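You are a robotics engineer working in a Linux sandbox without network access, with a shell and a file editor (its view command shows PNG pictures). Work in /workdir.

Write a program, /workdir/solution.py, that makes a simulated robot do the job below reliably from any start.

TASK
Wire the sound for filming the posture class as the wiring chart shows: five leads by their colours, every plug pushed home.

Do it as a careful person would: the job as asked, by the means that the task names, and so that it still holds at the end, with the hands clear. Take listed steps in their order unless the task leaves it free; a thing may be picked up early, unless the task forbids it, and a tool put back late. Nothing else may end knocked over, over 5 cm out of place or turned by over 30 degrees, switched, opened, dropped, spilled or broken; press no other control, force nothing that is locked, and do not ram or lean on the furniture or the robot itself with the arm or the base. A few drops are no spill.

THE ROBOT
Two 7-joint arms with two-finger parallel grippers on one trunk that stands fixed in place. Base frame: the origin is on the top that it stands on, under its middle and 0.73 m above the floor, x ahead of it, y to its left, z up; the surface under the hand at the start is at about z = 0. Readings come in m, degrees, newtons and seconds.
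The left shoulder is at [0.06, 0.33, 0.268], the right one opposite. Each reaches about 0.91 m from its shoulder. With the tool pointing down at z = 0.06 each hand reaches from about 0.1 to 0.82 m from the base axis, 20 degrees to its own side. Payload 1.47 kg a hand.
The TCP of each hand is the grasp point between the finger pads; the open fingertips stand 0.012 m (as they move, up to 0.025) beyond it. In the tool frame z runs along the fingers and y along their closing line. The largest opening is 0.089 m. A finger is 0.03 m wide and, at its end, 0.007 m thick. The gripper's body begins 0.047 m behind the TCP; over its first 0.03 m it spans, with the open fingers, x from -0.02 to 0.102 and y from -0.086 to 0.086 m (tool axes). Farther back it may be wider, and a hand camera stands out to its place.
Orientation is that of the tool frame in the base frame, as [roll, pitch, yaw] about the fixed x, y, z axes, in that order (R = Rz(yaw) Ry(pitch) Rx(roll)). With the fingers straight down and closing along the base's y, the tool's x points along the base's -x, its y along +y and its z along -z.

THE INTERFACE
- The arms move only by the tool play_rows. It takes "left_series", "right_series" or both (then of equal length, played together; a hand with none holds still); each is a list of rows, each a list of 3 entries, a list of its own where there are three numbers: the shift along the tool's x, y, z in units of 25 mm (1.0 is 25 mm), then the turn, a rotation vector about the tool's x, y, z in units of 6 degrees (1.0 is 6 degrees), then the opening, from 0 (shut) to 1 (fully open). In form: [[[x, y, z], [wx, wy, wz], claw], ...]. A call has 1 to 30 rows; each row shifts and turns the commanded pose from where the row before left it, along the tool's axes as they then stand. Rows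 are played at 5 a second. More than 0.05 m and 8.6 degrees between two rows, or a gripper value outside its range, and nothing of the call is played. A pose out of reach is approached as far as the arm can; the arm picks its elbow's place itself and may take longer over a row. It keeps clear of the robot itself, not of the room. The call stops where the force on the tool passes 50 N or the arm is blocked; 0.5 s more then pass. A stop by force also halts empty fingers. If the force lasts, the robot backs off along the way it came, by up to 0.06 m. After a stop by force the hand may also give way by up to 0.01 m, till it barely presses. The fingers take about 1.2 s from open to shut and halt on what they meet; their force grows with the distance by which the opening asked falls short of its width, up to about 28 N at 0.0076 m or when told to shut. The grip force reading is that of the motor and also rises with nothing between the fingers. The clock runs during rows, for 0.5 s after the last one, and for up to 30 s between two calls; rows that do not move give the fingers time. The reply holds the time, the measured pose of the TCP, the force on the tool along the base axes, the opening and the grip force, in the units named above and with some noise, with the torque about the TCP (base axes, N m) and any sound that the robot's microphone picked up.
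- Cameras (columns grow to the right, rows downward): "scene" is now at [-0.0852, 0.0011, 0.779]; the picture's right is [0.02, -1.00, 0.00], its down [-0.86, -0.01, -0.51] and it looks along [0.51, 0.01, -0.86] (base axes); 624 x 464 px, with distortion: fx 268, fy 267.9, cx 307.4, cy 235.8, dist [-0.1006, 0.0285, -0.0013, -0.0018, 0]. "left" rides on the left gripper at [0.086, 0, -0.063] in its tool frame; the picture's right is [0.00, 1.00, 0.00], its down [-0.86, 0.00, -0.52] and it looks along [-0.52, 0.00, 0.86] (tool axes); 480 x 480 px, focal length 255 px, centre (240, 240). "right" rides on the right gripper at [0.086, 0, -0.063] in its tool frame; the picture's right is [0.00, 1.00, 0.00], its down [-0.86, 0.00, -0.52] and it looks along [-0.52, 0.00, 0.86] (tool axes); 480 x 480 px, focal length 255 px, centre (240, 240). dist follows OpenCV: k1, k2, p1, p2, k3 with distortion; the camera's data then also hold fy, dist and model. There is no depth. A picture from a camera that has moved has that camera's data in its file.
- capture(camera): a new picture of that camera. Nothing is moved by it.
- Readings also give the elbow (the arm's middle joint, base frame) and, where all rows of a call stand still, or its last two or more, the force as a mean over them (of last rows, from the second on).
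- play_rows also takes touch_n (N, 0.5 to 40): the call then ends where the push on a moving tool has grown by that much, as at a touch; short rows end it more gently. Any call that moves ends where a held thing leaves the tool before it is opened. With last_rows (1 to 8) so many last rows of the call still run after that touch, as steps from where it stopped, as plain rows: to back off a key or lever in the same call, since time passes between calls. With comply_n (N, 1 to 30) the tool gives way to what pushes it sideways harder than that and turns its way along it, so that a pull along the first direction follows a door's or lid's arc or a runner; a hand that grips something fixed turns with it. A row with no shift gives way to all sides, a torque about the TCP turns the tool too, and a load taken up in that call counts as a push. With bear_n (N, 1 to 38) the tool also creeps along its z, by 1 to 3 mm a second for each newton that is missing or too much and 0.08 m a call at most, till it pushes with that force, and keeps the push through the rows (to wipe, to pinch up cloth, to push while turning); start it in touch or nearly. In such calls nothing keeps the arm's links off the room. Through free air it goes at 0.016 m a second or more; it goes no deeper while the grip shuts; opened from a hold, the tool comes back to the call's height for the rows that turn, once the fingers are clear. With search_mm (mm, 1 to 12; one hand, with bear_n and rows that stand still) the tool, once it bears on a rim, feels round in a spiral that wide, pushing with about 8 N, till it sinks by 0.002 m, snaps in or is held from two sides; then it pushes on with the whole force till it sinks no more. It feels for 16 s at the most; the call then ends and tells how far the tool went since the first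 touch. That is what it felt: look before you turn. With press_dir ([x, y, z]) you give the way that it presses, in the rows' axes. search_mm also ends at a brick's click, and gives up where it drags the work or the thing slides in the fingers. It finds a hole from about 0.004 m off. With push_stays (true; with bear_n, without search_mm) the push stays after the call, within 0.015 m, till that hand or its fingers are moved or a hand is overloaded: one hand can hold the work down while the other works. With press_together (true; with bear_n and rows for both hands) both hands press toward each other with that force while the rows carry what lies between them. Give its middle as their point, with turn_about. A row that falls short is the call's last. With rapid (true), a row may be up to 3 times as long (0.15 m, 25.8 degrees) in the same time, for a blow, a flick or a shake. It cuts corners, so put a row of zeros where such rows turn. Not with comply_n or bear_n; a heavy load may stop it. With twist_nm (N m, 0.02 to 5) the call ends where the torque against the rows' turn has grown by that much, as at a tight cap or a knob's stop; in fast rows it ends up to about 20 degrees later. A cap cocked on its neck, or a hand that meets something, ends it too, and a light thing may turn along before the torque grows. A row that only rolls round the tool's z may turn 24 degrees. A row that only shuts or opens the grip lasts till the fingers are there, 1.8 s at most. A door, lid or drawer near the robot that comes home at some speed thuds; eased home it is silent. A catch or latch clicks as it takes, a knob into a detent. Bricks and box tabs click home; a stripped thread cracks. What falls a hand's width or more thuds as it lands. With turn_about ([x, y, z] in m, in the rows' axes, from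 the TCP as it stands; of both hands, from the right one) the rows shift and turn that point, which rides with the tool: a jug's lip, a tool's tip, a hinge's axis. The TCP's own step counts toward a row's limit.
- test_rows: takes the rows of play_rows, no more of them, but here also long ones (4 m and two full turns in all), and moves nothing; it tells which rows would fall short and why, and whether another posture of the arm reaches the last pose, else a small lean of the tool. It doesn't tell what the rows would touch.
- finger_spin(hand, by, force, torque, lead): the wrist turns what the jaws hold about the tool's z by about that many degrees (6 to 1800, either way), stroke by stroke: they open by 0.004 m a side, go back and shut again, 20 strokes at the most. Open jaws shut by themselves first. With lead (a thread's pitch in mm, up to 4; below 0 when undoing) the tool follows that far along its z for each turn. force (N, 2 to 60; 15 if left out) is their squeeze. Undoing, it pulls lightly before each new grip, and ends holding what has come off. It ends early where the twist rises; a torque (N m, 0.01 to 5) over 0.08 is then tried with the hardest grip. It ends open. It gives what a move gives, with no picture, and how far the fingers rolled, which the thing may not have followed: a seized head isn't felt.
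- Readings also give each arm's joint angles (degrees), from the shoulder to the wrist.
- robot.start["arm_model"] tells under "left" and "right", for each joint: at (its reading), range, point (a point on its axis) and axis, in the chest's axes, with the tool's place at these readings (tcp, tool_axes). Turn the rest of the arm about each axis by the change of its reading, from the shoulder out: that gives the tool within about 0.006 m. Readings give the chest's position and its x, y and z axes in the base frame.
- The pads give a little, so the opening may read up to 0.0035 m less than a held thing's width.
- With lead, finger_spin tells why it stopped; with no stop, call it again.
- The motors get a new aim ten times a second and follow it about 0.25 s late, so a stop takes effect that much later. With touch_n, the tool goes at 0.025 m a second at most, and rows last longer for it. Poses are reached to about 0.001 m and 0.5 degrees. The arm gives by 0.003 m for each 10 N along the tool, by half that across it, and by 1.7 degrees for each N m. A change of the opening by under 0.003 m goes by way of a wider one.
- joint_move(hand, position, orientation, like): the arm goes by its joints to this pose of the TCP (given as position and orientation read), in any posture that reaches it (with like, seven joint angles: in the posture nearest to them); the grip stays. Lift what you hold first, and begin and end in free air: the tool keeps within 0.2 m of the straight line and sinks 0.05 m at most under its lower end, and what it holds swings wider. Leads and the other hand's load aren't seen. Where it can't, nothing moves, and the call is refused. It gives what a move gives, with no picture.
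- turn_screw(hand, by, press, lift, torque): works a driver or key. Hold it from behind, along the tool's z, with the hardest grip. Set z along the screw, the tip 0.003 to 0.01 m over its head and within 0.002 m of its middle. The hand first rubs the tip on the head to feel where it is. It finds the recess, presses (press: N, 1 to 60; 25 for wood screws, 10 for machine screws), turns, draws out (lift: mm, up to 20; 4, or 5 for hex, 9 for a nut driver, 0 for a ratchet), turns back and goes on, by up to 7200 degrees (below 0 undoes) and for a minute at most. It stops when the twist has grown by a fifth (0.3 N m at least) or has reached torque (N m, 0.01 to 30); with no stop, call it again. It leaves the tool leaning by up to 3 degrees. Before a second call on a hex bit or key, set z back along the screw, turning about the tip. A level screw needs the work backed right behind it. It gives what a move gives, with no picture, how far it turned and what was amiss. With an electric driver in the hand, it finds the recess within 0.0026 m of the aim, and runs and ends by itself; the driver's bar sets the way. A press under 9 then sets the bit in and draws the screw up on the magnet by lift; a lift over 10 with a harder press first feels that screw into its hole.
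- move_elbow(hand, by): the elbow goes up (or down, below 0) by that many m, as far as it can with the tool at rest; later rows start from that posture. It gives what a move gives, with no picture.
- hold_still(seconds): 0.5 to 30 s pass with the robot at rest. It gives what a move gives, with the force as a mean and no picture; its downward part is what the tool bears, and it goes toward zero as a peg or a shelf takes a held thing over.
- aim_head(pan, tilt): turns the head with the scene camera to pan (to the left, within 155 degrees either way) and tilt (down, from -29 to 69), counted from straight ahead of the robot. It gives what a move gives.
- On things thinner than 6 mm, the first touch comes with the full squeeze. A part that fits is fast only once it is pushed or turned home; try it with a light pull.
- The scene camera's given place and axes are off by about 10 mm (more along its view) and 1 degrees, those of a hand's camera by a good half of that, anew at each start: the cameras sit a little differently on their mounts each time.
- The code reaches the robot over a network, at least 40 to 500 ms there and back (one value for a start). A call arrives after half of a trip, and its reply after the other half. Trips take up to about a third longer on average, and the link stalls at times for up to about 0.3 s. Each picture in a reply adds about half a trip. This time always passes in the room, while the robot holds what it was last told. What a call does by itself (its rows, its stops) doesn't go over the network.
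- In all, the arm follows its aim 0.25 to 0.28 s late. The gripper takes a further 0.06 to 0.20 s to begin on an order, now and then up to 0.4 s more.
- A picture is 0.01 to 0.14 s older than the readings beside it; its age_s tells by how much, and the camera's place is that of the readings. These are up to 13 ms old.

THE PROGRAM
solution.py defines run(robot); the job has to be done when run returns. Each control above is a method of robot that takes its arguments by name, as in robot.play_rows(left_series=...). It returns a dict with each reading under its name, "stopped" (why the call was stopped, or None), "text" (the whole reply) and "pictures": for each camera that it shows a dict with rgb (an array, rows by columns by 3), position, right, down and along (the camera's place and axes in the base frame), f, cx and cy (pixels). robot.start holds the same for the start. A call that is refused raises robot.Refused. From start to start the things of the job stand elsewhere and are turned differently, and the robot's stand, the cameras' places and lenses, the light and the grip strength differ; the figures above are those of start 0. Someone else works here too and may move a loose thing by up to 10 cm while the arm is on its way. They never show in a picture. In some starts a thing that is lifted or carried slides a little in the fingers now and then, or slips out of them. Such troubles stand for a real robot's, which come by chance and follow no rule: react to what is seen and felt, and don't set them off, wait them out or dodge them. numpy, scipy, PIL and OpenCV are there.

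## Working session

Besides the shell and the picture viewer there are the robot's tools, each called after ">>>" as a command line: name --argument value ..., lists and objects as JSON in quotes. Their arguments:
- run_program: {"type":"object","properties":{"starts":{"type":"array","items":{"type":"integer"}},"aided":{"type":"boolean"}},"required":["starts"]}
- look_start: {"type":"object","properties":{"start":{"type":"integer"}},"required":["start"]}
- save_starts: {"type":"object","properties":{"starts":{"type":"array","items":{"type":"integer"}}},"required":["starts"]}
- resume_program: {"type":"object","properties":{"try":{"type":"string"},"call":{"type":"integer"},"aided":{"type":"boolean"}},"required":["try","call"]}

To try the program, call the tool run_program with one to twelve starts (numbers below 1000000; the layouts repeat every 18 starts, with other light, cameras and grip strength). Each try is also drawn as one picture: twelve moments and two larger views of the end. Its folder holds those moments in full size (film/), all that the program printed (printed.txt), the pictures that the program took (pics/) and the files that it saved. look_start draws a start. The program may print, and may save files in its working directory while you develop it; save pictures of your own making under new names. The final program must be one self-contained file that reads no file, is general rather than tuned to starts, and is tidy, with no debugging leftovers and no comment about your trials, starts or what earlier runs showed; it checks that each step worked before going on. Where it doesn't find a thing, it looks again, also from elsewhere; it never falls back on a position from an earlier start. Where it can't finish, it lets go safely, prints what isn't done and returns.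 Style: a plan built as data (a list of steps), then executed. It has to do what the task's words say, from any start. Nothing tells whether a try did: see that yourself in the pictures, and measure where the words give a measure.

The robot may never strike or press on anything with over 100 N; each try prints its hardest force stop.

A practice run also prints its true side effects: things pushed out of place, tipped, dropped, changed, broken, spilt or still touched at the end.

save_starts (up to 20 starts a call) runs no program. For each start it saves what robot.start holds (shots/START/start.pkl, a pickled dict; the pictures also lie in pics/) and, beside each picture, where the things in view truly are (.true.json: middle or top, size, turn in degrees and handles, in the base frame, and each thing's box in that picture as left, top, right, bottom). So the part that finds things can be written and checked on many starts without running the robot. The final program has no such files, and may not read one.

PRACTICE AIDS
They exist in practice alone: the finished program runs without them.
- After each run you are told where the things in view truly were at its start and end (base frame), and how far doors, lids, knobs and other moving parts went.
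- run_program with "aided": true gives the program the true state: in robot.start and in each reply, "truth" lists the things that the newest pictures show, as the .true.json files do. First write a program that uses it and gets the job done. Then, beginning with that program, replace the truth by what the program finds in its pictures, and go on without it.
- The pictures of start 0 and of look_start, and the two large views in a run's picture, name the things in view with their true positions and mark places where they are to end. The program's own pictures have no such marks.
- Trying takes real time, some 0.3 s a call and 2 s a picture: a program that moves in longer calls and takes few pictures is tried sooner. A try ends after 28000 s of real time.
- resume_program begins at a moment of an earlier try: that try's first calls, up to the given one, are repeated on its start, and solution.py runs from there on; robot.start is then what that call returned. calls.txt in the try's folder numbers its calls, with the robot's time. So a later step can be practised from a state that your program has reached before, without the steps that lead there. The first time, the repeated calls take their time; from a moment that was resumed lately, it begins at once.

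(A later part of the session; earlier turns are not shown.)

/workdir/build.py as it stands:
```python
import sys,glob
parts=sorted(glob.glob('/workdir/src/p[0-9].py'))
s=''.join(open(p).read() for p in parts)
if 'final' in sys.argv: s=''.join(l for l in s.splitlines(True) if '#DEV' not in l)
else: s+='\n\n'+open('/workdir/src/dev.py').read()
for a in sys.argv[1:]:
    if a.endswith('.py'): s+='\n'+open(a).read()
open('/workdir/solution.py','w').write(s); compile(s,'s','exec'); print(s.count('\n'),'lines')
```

View /workdir/v/a.png

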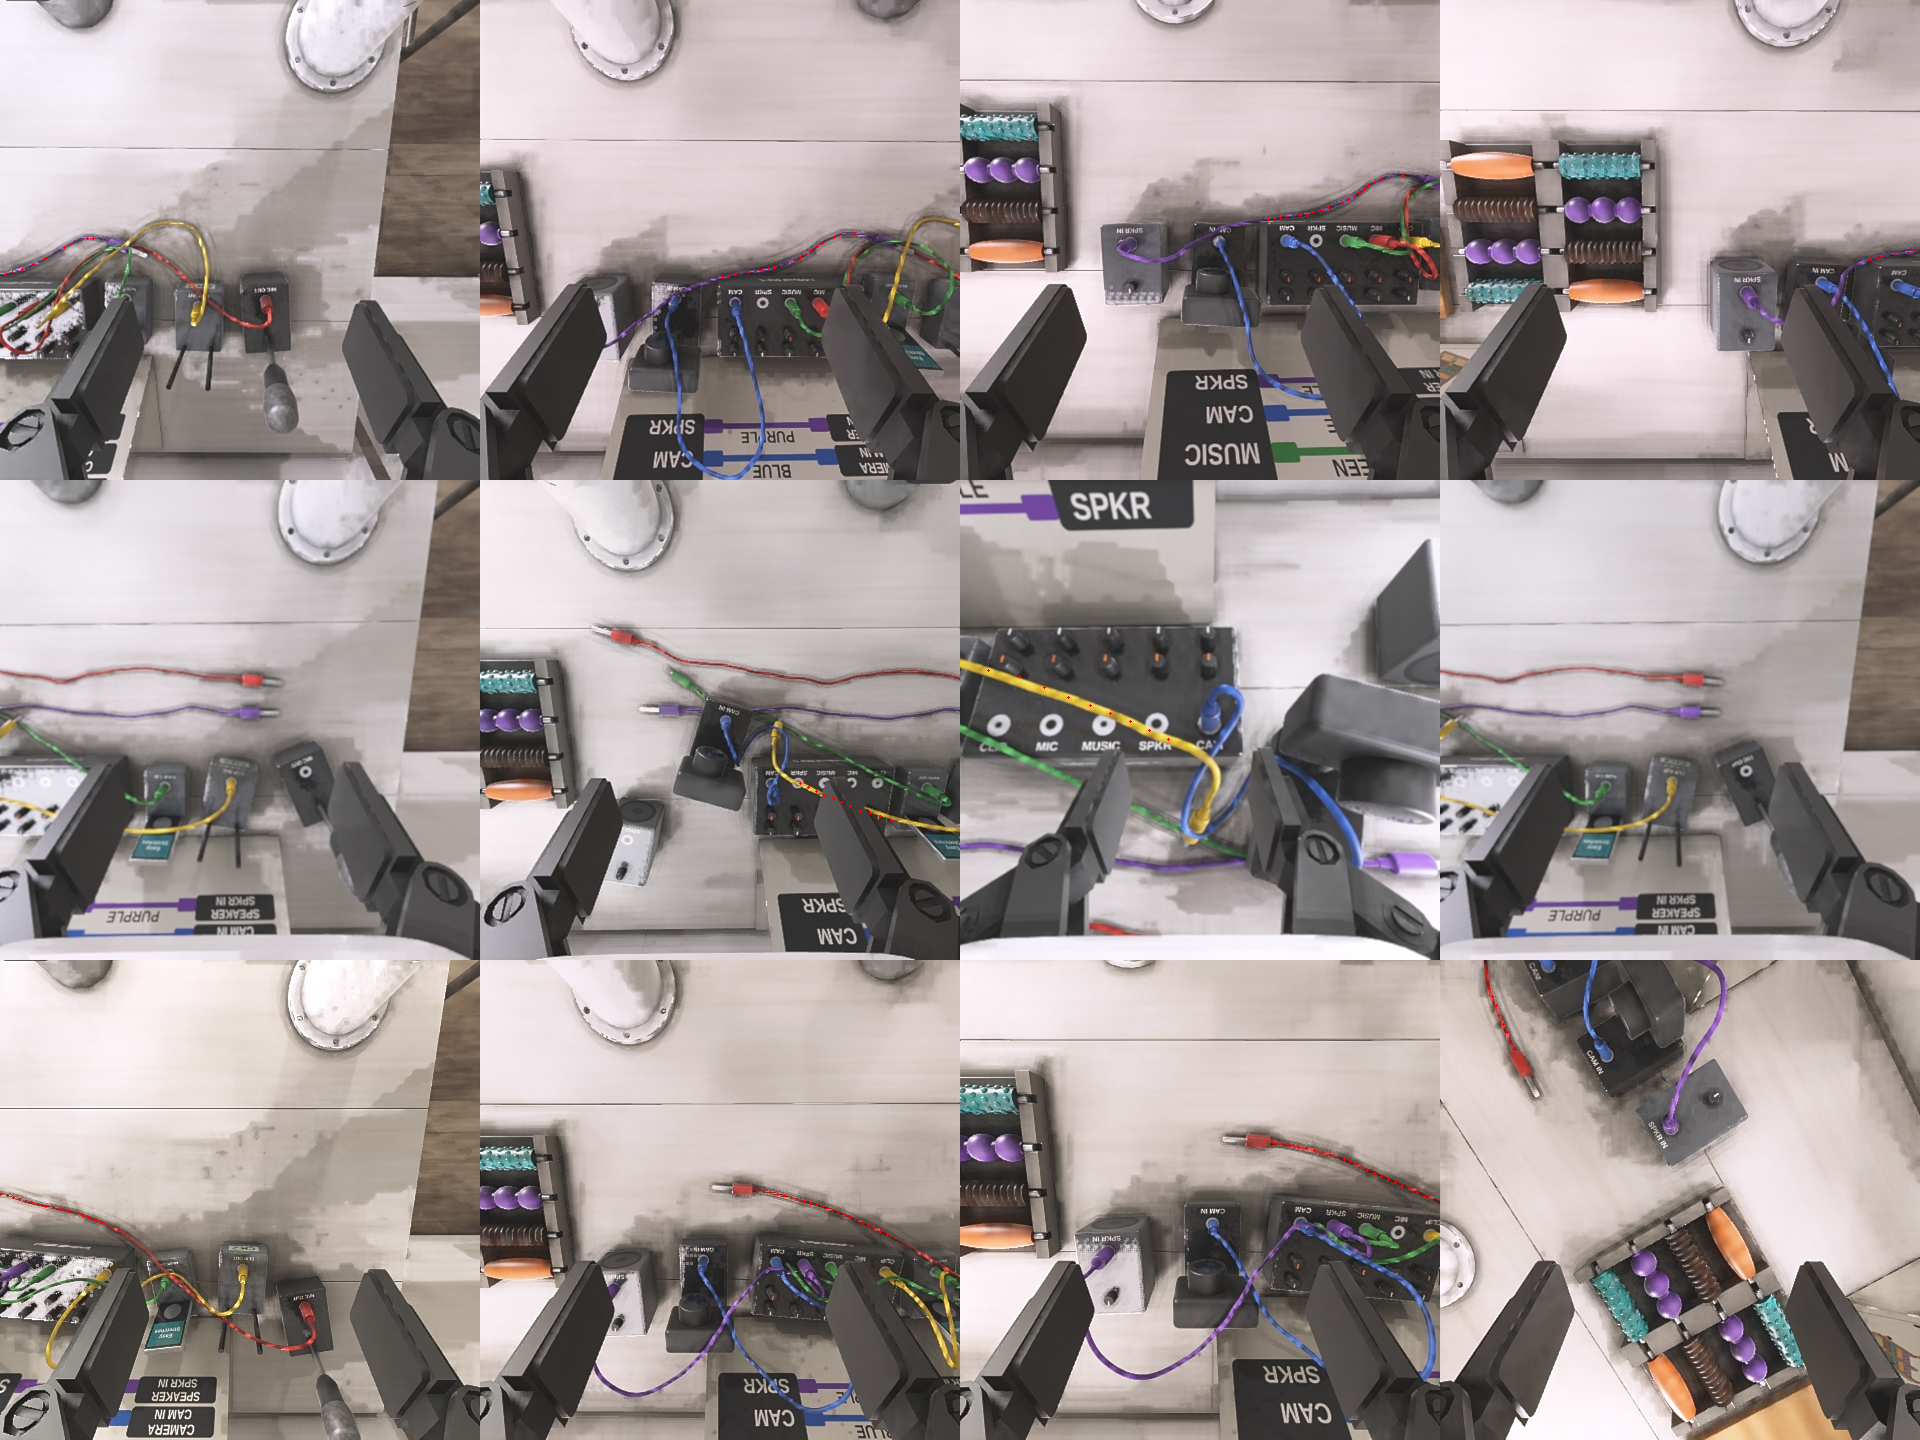

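```bash
cd /workdir && cp -r src src_v5 && python3 build.py && wc src/*.py solution.py && cat src/p1.py
```

```text
1865 lines
    19    116   1438 src/dev.py
   520   2901  23444 src/p1.py
   210   1261  10750 src/p2.py
   190   1355  10735 src/p3.py
   924   5788  51930 src/p4.py
    21     95   1409 src/res.py
    86    228   5262 src/t_job.py
    40    145   2499 src/t_probe.py
    31     99   1481 src/t_survey.py
    19     57   1375 src/x_a.py
  1865  11421  98299 solution.py
  3925  23466 208622 total
"""Wires the sound for the posture class: five leads, each plug pushed home in its socket.

Each plug is taken from the table with a leaning hand, turned upright, lined up over its socket by
that hand's camera, felt into the hole with light taps and pushed until it snaps home.
Lengths are in metres and angles in degrees; a pose is a pair (position, rotation matrix).
"""
from contextlib import suppress
from dataclasses import dataclass, field, replace
from functools import cached_property, partial
from itertools import combinations, islice, permutations, product

import cv2
import numpy as np
from PIL import Image, ImageDraw, ImageFont
from scipy import ndimage
from scipy.optimize import least_squares, linear_sum_assignment
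from scipy.spatial.transform import Rotation

UP = np.array([0.0, 0.0, 1.0])
STILL = (np.zeros(3), np.zeros(3))
HANDS = ("left", "right")
FULL_GAP = 0.089
FINGER_END = 0.025
FINGER_HALF = 0.015
FINGER_THICK = 0.007
CAMERA_AT = np.array([0.086, 0.0, -0.063])
CAMERA_SLANT = 31.2
CARRY_HEIGHT = 0.165

BODY = 0.028
RELIEF = 0.010
CABLE_RADIUS = 0.0025
RING_RADIUS = 0.0083
HOLE_RADII = (0.0022, 0.0036)
LABEL_AHEAD = 0.0162


@dataclass(frozen=True)
class Lead:
    """A lead's colour and length, and the size of the plugs at its ends."""
    colour: str
    hue: float
    saturation: float
    length: float
    radius: float
    pin: float
    pin_radius: float


@dataclass(frozen=True)
class Panel:
    """What surrounds a socket: its height, its lettering's size, and blocks (from, to, half width, top) behind it."""
    top: float
    lettering: tuple
    blocks: tuple


RED = Lead("red", 3, 0.52, 0.61, 0.0075, 0.030, 0.0032)
YELLOW = Lead("yellow", 51, 0.56, 0.49, 0.006, 0.014, 0.0018)
GREEN = Lead("green", 124, 0.34, 0.45, 0.006, 0.014, 0.0018)
BLUE = Lead("blue", 222, 0.44, 0.45, 0.006, 0.014, 0.0018)
PURPLE = Lead("purple", 267, 0.35, 0.54, 0.0075, 0.030, 0.0032)
LEADS = (RED, YELLOW, GREEN, BLUE, PURPLE)

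MIXER_BLOCKS = ((-0.025, 0.086, 0.024, 0.049), (0.03, 0.086, 0.024, 0.06))
PANELS = {
    "MIC OUT": Panel(0.0427, (0.031, 0.0056), ((-0.025, 0.086, 0.035, 0.043), (0.025, 0.086, 0.025, 0.186))),
    "CLIP OUT": Panel(0.0388, (0.031, 0.005), ((-0.025, 0.076, 0.035, 0.039), (0.055, 0.076, 0.035, 0.116))),
    "MUSIC OUT": Panel(0.0327, (0.031, 0.0042), ((-0.025, 0.076, 0.031, 0.033), (0.04, 0.076, 0.031, 0.11))),
    "CAM IN": Panel(0.031, (0.029, 0.0058), ((-0.025, 0.086, 0.034, 0.031), (0.022, 0.086, 0.042, 0.115))),
    "SPKR IN": Panel(0.071, (0.031, 0.0056), ((-0.026, 0.076, 0.036, 0.071), (0.035, 0.076, 0.02, 0.082))),
    "CLIP": Panel(0.0489, (0.019, 0.0058), MIXER_BLOCKS),
    "MIC": Panel(0.0489, (0.015, 0.0058), MIXER_BLOCKS),
    "MUSIC": Panel(0.0489, (0.0265, 0.0058), MIXER_BLOCKS),
    "SPKR": Panel(0.0489, (0.0225, 0.0058), MIXER_BLOCKS),
    "CAM": Panel(0.0489, (0.0185, 0.0058), MIXER_BLOCKS),
}


@dataclass
class Socket:
    """A socket, the plug that stands in it, and what has been tried for it so far."""
    label: str
    place: np.ndarray
    turn: float
    lead: Lead = None
    home: bool = False
    proud: float = 0.0
    plug_places: list = field(default_factory=list)
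    earlier_moves: list = field(default_factory=list)
    failed_approaches: list = field(default_factory=list)

    @property
    def on_mixer(self):
        return PANELS[self.label].blocks is MIXER_BLOCKS

    def device_boxes(self):
        return [(*(self.place + heading(self.turn) * (near + far) / 2)[:2], self.turn, (far - near) / 2, half_width, top)
                for near, far, half_width, top in PANELS[self.label].blocks]


@dataclass
class Plug:
    """The shoulder is the middle of the body's front face; the direction is that of the pin."""
    lead: Lead
    shoulder: np.ndarray
    direction: np.ndarray

    def at(self, along):
        return self.shoulder + np.multiply.outer(along, self.direction)

    def carried(self, before, after):
        """The plug, had it gone with a hand from one pose to another."""
        R = after[1] @ before[1].T
        return Plug(self.lead, after[0] + R @ (self.shoulder - before[0]), R @ self.direction)


@dataclass
class Hold:
    """What a hand has taken: the plug as it lay, the grasp, the fingers' gap, and the plug in the tool's axes."""
    plug: Plug
    grasp: object
    gap: float
    held: Plug


class Setback(Exception):
    """A step did not work out; the message says what was seen or felt."""


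class Refusal(Setback):
    """The robot would not carry out a call."""


# ---------------------------------------------------------------- geometry

def norm(v):
    return np.linalg.norm(v, axis=-1)


def unit(v):
    return v / norm(v)[..., None]


def dot(a, b):
    return np.sum(a * b, axis=-1)


def apply(R, v):
    return (R @ np.asarray(v, float)[..., None])[..., 0]


def inverse(R):
    return np.swapaxes(R, -1, -2)


def wrap(degrees):
    return (degrees + 180) % 360 - 180


def heading(azimuth):
    a = np.radians(azimuth)
    return np.stack([np.cos(a), np.sin(a), 0 * a], axis=-1)


def azimuth_of(v):
    return np.degrees(np.arctan2(v[..., 1], v[..., 0]))


def axis_rotation(axis, radians):
    a = np.asarray(radians, float)[..., None, None]
    K = np.cross(np.eye(3), np.asarray(axis, float)[..., None, :])
    return np.eye(3) + np.sin(a) * K + (1 - np.cos(a)) * (K @ K)


def angle_about(axis, a, b):
    """The turn about the axis that brings a towards b, in radians."""
    return np.arctan2(dot(axis, np.cross(a, b)), dot(a, b) - dot(a, axis) * dot(b, axis))


def angles_for_dot(axis, a, b, value):
    """Both turns of a about the axis after which its product with b has that value."""
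    fixed = dot(a, axis) * dot(b, axis)
    c, s = dot(a, b) - fixed, dot(b, np.cross(axis, a))
    with np.errstate(invalid="ignore", divide="ignore"):
        spread = np.arccos((value - fixed) / np.hypot(c, s))
    return np.stack([np.arctan2(s, c) + spread, np.arctan2(s, c) - spread])


def leaning(azimuth, lean):
    """A hand with its camera on the azimuth's side, the fingers leaning that way from straight down."""
    d, a = heading(azimuth), np.radians(lean)
    x, z = d * np.cos(a) + UP * np.sin(a), d * np.sin(a) - UP * np.cos(a)
    return np.stack([x, np.cross(z, x), z], axis=1)


def shifted(pose, by):
    return pose[0] + by, pose[1]


def turn_between(R, other):
    return np.degrees(Rotation.from_matrix(inverse(R) @ other).magnitude())


def box_distance(points, boxes):
    """Distance of each point to the nearest upright box (x, y, azimuth, half length, half width, top)."""
    boxes = np.asarray(boxes, float)
    dx, dy = points[..., None, 0] - boxes[:, 0], points[..., None, 1] - boxes[:, 1]
    c, s = np.cos(np.radians(boxes[:, 2])), np.sin(np.radians(boxes[:, 2]))
    u = np.maximum(np.abs(dx * c + dy * s) - boxes[:, 3], 0)
    v = np.maximum(np.abs(dy * c - dx * s) - boxes[:, 4], 0)
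    w = np.maximum(points[..., None, 2] - boxes[:, 5], 0)
    return np.sqrt((u * u + v * v + w * w).min(axis=-1))


# ---------------------------------------------------------------- the arms

def hand_balls(gap):
    """Balls (x, y, z, radius) in the tool frame that cover the gripper, its camera and the wrist."""
    balls = [(0.094, 0, -0.082, 0.022), (0.058, 0, -0.11, 0.016), (-0.04, 0, -0.105, 0.028),
             (0, 0, -0.068, 0.023), (0, 0, -0.165, 0.047), (0, 0, -0.205, 0.055), (0, 0, -0.247, 0.06)]
    for side in (-1, 1):
        pad = side * gap / 2
        balls += [(x, pad + side * 0.0035, 0.0215, 0.004) for x in (-0.0115, 0, 0.0115)]
        balls += [(x, pad + side * 0.006, z, 0.008) for x in (-0.008, 0.008) for z in (0.008, -0.008)]
        balls += [(x, pad + side * y, z, 0.009) for x in (-0.007, 0.007) for y, z in ((0.012, -0.022), (0.026, -0.037))]
        balls += [(0, pad + side * 0.029, -0.056, 0.014)]
        balls += [(0, side * 0.029, z, r) for z, r in ((-0.068, 0.024), (-0.095, 0.029), (-0.125, 0.034))]
    return np.array(balls, float)


class Linkage:
    """Forward and inverse kinematics of one arm, from the model that the robot gives."""

    LINK_RADII = np.array([0.065, 0.065, 0.065, 0.08, 0.065, 0.06, 0.055, 0.05, 0.055])

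    def __init__(self, model, chest):
        self.at = np.array(model["at"])
        self.low, self.high = np.array(model["range"]).T
        self.points = np.array(model["point"]) + chest
        self.axes = unit(np.array(model["axis"]))
        self.tcp = np.array(model["tcp"]) + chest
        self.tool = np.array(model["tool_axes"]).T
        self.shoulder = self.points[0]

    def frames(self, q):
        turns = np.radians(q - self.at)
        R, p, frames = np.eye(3), np.zeros(3), []
        for j, (axis, point) in enumerate(zip(self.axes, self.points)):
            step = axis_rotation(axis, turns[..., j])
            p, R = p + apply(R, point - apply(step, point)), R @ step
            frames.append((p, R))
        return frames

    def pose(self, q):
        p, R = self.frames(q)[6]
        return p + apply(R, self.tcp), R @ self.tool

    def balls(self, q, gap):
        """Centres and radii of balls over the links (first) and the hand, for postures q."""
        frames = self.frames(q)
        upper, elbow, wrist = (frames[j][0] + apply(frames[j][1], self.points[j]) for j in (2, 3, 4))
        forearm = apply(frames[4][1], self.axes[4])
        forearm = forearm * np.sign(dot(forearm, elbow - wrist))[..., None]
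        links = [self.shoulder + (upper - self.shoulder) * part for part in (0.35, 0.7, 1.0)] + [elbow]
        links += [wrist + forearm * back for back in (0.3, 0.22, 0.15, 0.075, 0.0)]
        hand = hand_balls(gap)
        p, R = frames[6]
        on_hand = p[..., None, :] + (self.tcp + hand[:, :3] @ self.tool.T) @ inverse(R)
        return np.concatenate([np.stack(links, axis=-2), on_hand], axis=-2), np.r_[self.LINK_RADII, hand[:, 3]]

    def base_balls(self, q):
        """Centres and radii of balls over the column and the shoulder, which bulges to one side."""
        (_, swivel), _, (p, R) = self.frames(q)[:3]
        bulge = self.shoulder - np.sign(self.shoulder[1]) * 0.06 * apply(swivel, self.axes[1])
        upper = unit(p + apply(R, self.points[2]) - self.shoulder)
        column = [self.shoulder * [1, 1, part] + 0 * bulge for part in (0.15, 0.45, 0.75, 1.0)]
        return np.stack(column + [bulge, bulge + 0.1 * upper], axis=-2), np.array([0.07, 0.075, 0.08, 0.08, 0.08, 0.07])

    def postures(self, pose):
        """The postures that reach the pose, solved in closed form for each angle of the last joint."""
        a, elbow, wrist = self.axes, self.points[3], self.points[4]
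        t7 = np.radians(np.arange(self.low[6], self.high[6], 3.0) - self.at[6])
        whole = pose[1] @ self.tool.T
        G = whole @ axis_rotation(a[6], -t7)
        reach = pose[0] + whole @ (self.points[6] - self.tcp) + apply(G, wrist - self.points[6]) - self.shoulder
        fore, upper = wrist - elbow, self.shoulder - elbow
        t4 = angles_for_dot(a[3], fore, upper, (fore @ fore + upper @ upper - dot(reach, reach)) / 2)
        R4 = axis_rotation(a[3], t4)
        aim = axis_rotation(unit(unit(apply(R4, fore) - upper) + unit(reach)), np.pi)
        swivel = angles_for_dot(unit(reach), apply(aim @ R4, a[4]), apply(G, a[5]), 0.0)
        R3 = axis_rotation(unit(reach), swivel) @ aim
        rest = inverse(R3 @ R4) @ G
        t5 = angle_about(a[4], a[5], apply(rest, a[5]))
        t6 = -angle_about(a[5], a[4], apply(inverse(rest), a[4]))
        t2 = angles_for_dot(a[1], a[2], a[0], dot(apply(R3, a[2]), a[0]))
        R2 = axis_rotation(a[1], t2)
        t1 = angle_about(a[0], apply(R2, a[2]), apply(R3, a[2]))
        t3 = angle_about(a[2], a[1], apply(inverse(axis_rotation(a[0], t1) @ R2) @ R3, a[1]))
        q = np.degrees(np.stack(np.broadcast_arrays(t1, t2, t3, t4, t5, t6, t7), axis=-1)).reshape(-1, 7)
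        middle = (self.low + self.high) / 2
        q = wrap(q + self.at - middle) + middle
        usable = np.all((q > self.low + 6) & (q < self.high - 6), axis=1)
        return q[usable & (q[:, 5] > 10) & (np.abs(q[:, [0, 2, 4]]).max(axis=1) < 140)]

    def strain(self, q):
        """How awkward a posture is: twisted, or near the end of a joint."""
        margin = np.minimum(q - self.low, self.high - q)
        twist = (q[..., 2] / 60) ** 2 + (q[..., 4] / 80) ** 2 + (q[..., 1] / 90) ** 2
        return twist + 6 * np.exp(-margin / 12).sum(axis=-1) + 6 * np.exp(-np.abs(q[..., 5]) / 15)


class Arm:
    """One arm with its gripper and camera; long moves are planned by joints, short ones are straight."""

    TRUNK = [(-0.02, 0, 0, 0.03, 0.03, 0.9), (0.0, 0, 0, 0.09, 0.03, 0.13), (0.02, 0, 0, 0.05, 0.05, 0.07)]
    PARKED = np.array([-65.0, -20, 0, 125, 0, 76, 0])

    def __init__(self, cell, name):
        start = cell.robot.start
        self.cell, self.name, self.side = cell, name, 1 if name == "left" else -1
        self.linkage = Linkage(start["arm_model"][name], UP * start["chest position"][2])
        self.opening = min(self.gap, FULL_GAP)
        self.mount, self.white = np.zeros(6), np.ones(3)
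        self.holding = None

    def reading(self, what):
        return np.array(self.cell.reading[f"{self.name}_{what}"])

    @property
    def pose(self):
        return self.reading("position"), Rotation.from_euler("xyz", self.reading("orientation"), degrees=True).as_matrix()

    @property
    def joints(self):
        return self.reading("joint angles")

    @property
    def gap(self):
        return float(self.reading("finger_gap"))

    @property
    def other(self):
        return self.cell.arms[HANDS[self.side > 0]]

    def clearance(self, q, gap=None, other_at=None):
        """For postures q: the room left to the things on the table, and to the robot itself."""
        centres, radii = self.linkage.balls(q, self.gap if gap is None else gap)
        links = len(Linkage.LINK_RADII)
        spare = np.where(np.arange(len(radii)) < links, 0.03, 0.0)
        things = box_distance(centres, self.cell.obstacles()) - radii - spare
        big = radii > 0.02
        things[..., big] = np.minimum(things, centres[..., 2] - radii - spare)[..., big]
        trunk = box_distance(centres, self.TRUNK) - radii
        base, base_radii = self.linkage.base_balls(q)
        own = norm(centres[..., links - 2:, None, :] - base[..., None, :, :]) - radii[links - 2:, None] - base_radii - 0.012
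        other_at = self.other.joints if other_at is None else other_at
        theirs, their_radii = (np.concatenate(parts) for parts in zip(self.other.linkage.balls(other_at, self.other.gap),
                                                                      self.other.linkage.base_balls(other_at)))
        mine, coarse = radii > 0.0075, their_radii > 0.0085
        apart = norm(centres[..., mine, None, :] - theirs[coarse]) - radii[mine, None] - their_radii[coarse] - 0.025
        return things.min(axis=-1), np.minimum.reduce([trunk.min(axis=-1), own.min(axis=(-1, -2)), apart.min(axis=(-1, -2))])

    def options(self, pose, margin=0.02, **setting):
        """The clear postures at a pose, with their costs."""
        q = self.linkage.postures(pose)
        if not len(q):
            return q, np.zeros(0)
        q = q[np.argsort(self.linkage.strain(q))][:120][::1 + (len(q) > 60)]
        things, robot = self.clearance(q, **setting)
        clear = (things > margin) & (robot > 0.005)
        return q[clear], (self.linkage.strain(q) + 3 * np.exp(-np.maximum(robot, 0) / 0.025))[clear]

    def line_is_clear(self, a, b, held=None, **setting):
        """Whether a straight line of the joints is free; with a plug in the hand it must also be easy on the lead."""
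        q = a + (b - a) * np.linspace(0, 1, int(np.abs(b - a).max() / 3) + 3)[:, None]
        p, _ = self.linkage.pose(q)
        if p[:, 2].min() < min(p[0, 2], p[-1, 2], 0.2) - 0.045 or self.cell.among_leads(p[1:-1], p[[0, -1], 0].max()).any():
            return False
        if held is not None and not self.carries_gently(q, held):
            return False
        return all(room.min() > min(enough, room[0] - 0.002, room[-1] - 0.002)
                   for room, enough in zip(self.clearance(q, **setting), (0.02, 0.003)))

    def carries_gently(self, q, held):
        """Whether the plug keeps near its direct way and within its lead's reach, without twirling or hitting things."""
        p, R = self.linkage.pose(q)
        grip, tip = p + apply(R, held.at(-BODY)), p + apply(R, held.at(held.lead.pin))
        chord = grip[0] + (grip[-1] - grip[0]) * np.linspace(0, 1, 15)[:, None]
        twirl = turn_between(R[:-1], R[1:]).sum()
        room = np.minimum(box_distance(tip, self.cell.obstacles()), tip[:, 2])
        spans = [norm(grip - anchor) for anchor in self.cell.anchors(held.lead)]
        return (norm(grip[:, None] - chord).min(axis=1).max() < 0.09 and twirl < 200
                and room.min() > min(0.03, room[0] - 0.004, room[-1] - 0.004)
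                and all(span.max() < max(span[0], span[-1], 0.26) + 0.015 for span in spans))

    def joint_move(self, q):
        p, R = self.linkage.pose(q)
        reply = self.cell.call("joint_move", hand=self.name, position=p.tolist(), like=q.tolist(),
                               orientation=Rotation.from_matrix(R).as_euler("xyz", degrees=True).tolist())
        if reply["stopped"]:
            raise Setback(f"the {self.name} arm was stopped on its way: {reply['stopped']}")
        if self.holding and norm(self.reading("force")) > 4.5:
            raise Setback(f"the {self.holding.plug.lead.colour} lead is caught on something")

    def swing(self, q):
        """Goes to a posture in a straight line of the joints, in stretches short enough to stay on it."""
        count = int(np.max(np.abs(q - self.joints) / ([65] * 6 + [150]))) + 1
        for goal in np.linspace(self.joints, q, count + 1)[1:]:
            try:
                self.joint_move(goal)
            except Refusal:
                for nearer in np.linspace(self.joints, goal, 4)[1:]:
                    self.joint_move(nearer)
                log("split helped")  #DEV

    def ways(self, goals):
        """Clear ways from the present posture to any of the goals: first the direct ones, then detours."""
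        held = self.holding and self.holding.held
        for i, goal in enumerate(goals):
            if self.line_is_clear(self.joints, goal, held):
                yield i, [goal]
        chance = np.random.default_rng(0)
        for spread, (i, goal) in product((12, 25, 45, 30), enumerate(goals[:3])):
            now = self.joints
            vias = now + (goal - now) * chance.uniform(0.1, 0.9, (150, 1)) + chance.normal(0, spread, (150, 7))
            vias = np.clip(vias, self.linkage.low + 10, self.linkage.high - 10)
            (things, robot), places = self.clearance(vias), self.linkage.pose(vias)[0]
            usable = (things > 0.04) & (robot > 0.015) & (vias[:, 5] > 15) & (places[:, 2] > 0.1) & ~self.cell.among_leads(places)
            if held:
                start, end = (self.linkage.pose(q)[0] for q in (now, goal))
                usable &= norm(places - start) + norm(places - end) < norm(end - start) + 0.1
            vias = vias[usable]
            vias = vias[np.argsort(norm(vias - now) + norm(vias - goal))][:24]
            firsts, lasts = [], []
            for via in vias:
                first, last = self.line_is_clear(now, via, held), self.line_is_clear(via, goal, held)
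                firsts, lasts = firsts + [via] * first, lasts + [via] * last
                if first and last and self.line_is_clear(self.joints, via, held):
                    yield i, [via, goal]
            for first, last in product(firsts[:5], lasts[:5]):
                if not held and self.line_is_clear(first, last) and self.line_is_clear(self.joints, first):
                    yield i, [first, last, goal]

    def travel(self, goals):
        """Goes through free air to one of these postures, the earlier ones preferred; gives its number."""
        for i, way in islice(self.ways(goals), 8):
            try:
                for q in way:
                    self.swing(q)
                return i
            except Refusal:
                continue
        raise Setback(f"the {self.name} arm has no clear way")

    def go(self, pose):
        q, costs = self.options(pose)
        self.travel(q[np.argsort(costs + norm(q - self.joints) / 150)][:30:4])

    def routes(self, stops, **setting):
        """Smooth chains of postures through stops of (pose, margin), with their costs: one for each last posture."""
        chains, total = np.zeros((1, 0, 7)), np.zeros(1)
        for pose, margin in stops:
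            q, costs = self.options(pose, margin, **setting)
            step = q[:, None] - chains[:, -1] if chains.size else np.zeros((len(q), 1, 7))
            sums = total + np.where(np.abs(step).max(axis=-1, initial=0) < 40, dot(step, step) / 60 ** 2, np.inf)
            reached = np.isfinite(sums).any(axis=1)
            if not reached.any():
                return np.zeros((0, len(stops), 7)), np.zeros(0)
            chains = np.concatenate([chains[sums.argmin(axis=1)], q[:, None]], axis=1)[reached]
            total = (sums.min(axis=1) + costs / len(stops))[reached]
        return chains, total

    def play(self, rows, **limits):
        """Plays rows of (shift, turn) in the tool's axes; tells whether something stopped them."""
        series = [[(np.asarray(shift) / 0.025).tolist(), (np.asarray(turn) / 6).tolist(), self.opening / FULL_GAP]
                  for shift, turn in rows]
        return bool(self.cell.call("play_rows", **{f"{self.name}_series": series}, **limits)["stopped"])

    def slide(self, pose, step=0.02, rest=0, **limits):
        """Moves straight to a pose nearby and rests there for some rows; tells whether something stopped the hand."""
        p, R = self.pose
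        turn = Rotation.from_matrix(R.T @ pose[1]).as_rotvec(degrees=True)
        count = int(np.clip(np.ceil(max(norm(pose[0] - p) / step, norm(turn) / 5)), 1, 30 - rest))
        along = [R @ Rotation.from_rotvec(turn * i / count, degrees=True).as_matrix() for i in range(count)]
        return self.play([(Ri.T @ (pose[0] - p) / count, turn / count) for Ri in along] + [STILL] * rest, **limits)

    def set_gap(self, gap):
        if gap != self.opening:
            self.opening = gap
            self.play([STILL])

    def check_hold(self):
        if self.holding and self.gap < 0.75 * self.holding.gap:
            raise Setback(f"the {self.holding.plug.lead.colour} plug has slipped from the pads")

    def let_go(self, gap):
        self.holding = None
        self.set_gap(gap)

    def look(self):
        return View(self.cell.call("capture", camera=self.name)["pictures"][self.name], self)

    def rise(self, height):
        p, R = self.pose
        if p[2] < height - 0.005:
            self.slide((p + UP * (height - p[2]), R))

    def park(self):
        """Takes the arm up and out to its own side, away from the other's work."""
        if np.abs(self.joints[:6] - self.PARKED[:6]).max() > 8:
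            self.travel([np.r_[self.PARKED[:6], np.clip(self.joints[6], -160, 160)]])


def camera_pose(place, azimuth, tilt):
    """The hand's pose with its camera at that place, looking towards the azimuth, tilted from straight down."""
    R = leaning(azimuth + 180, CAMERA_SLANT - tilt)
    return np.asarray(place, float) - R @ CAMERA_AT, R
```

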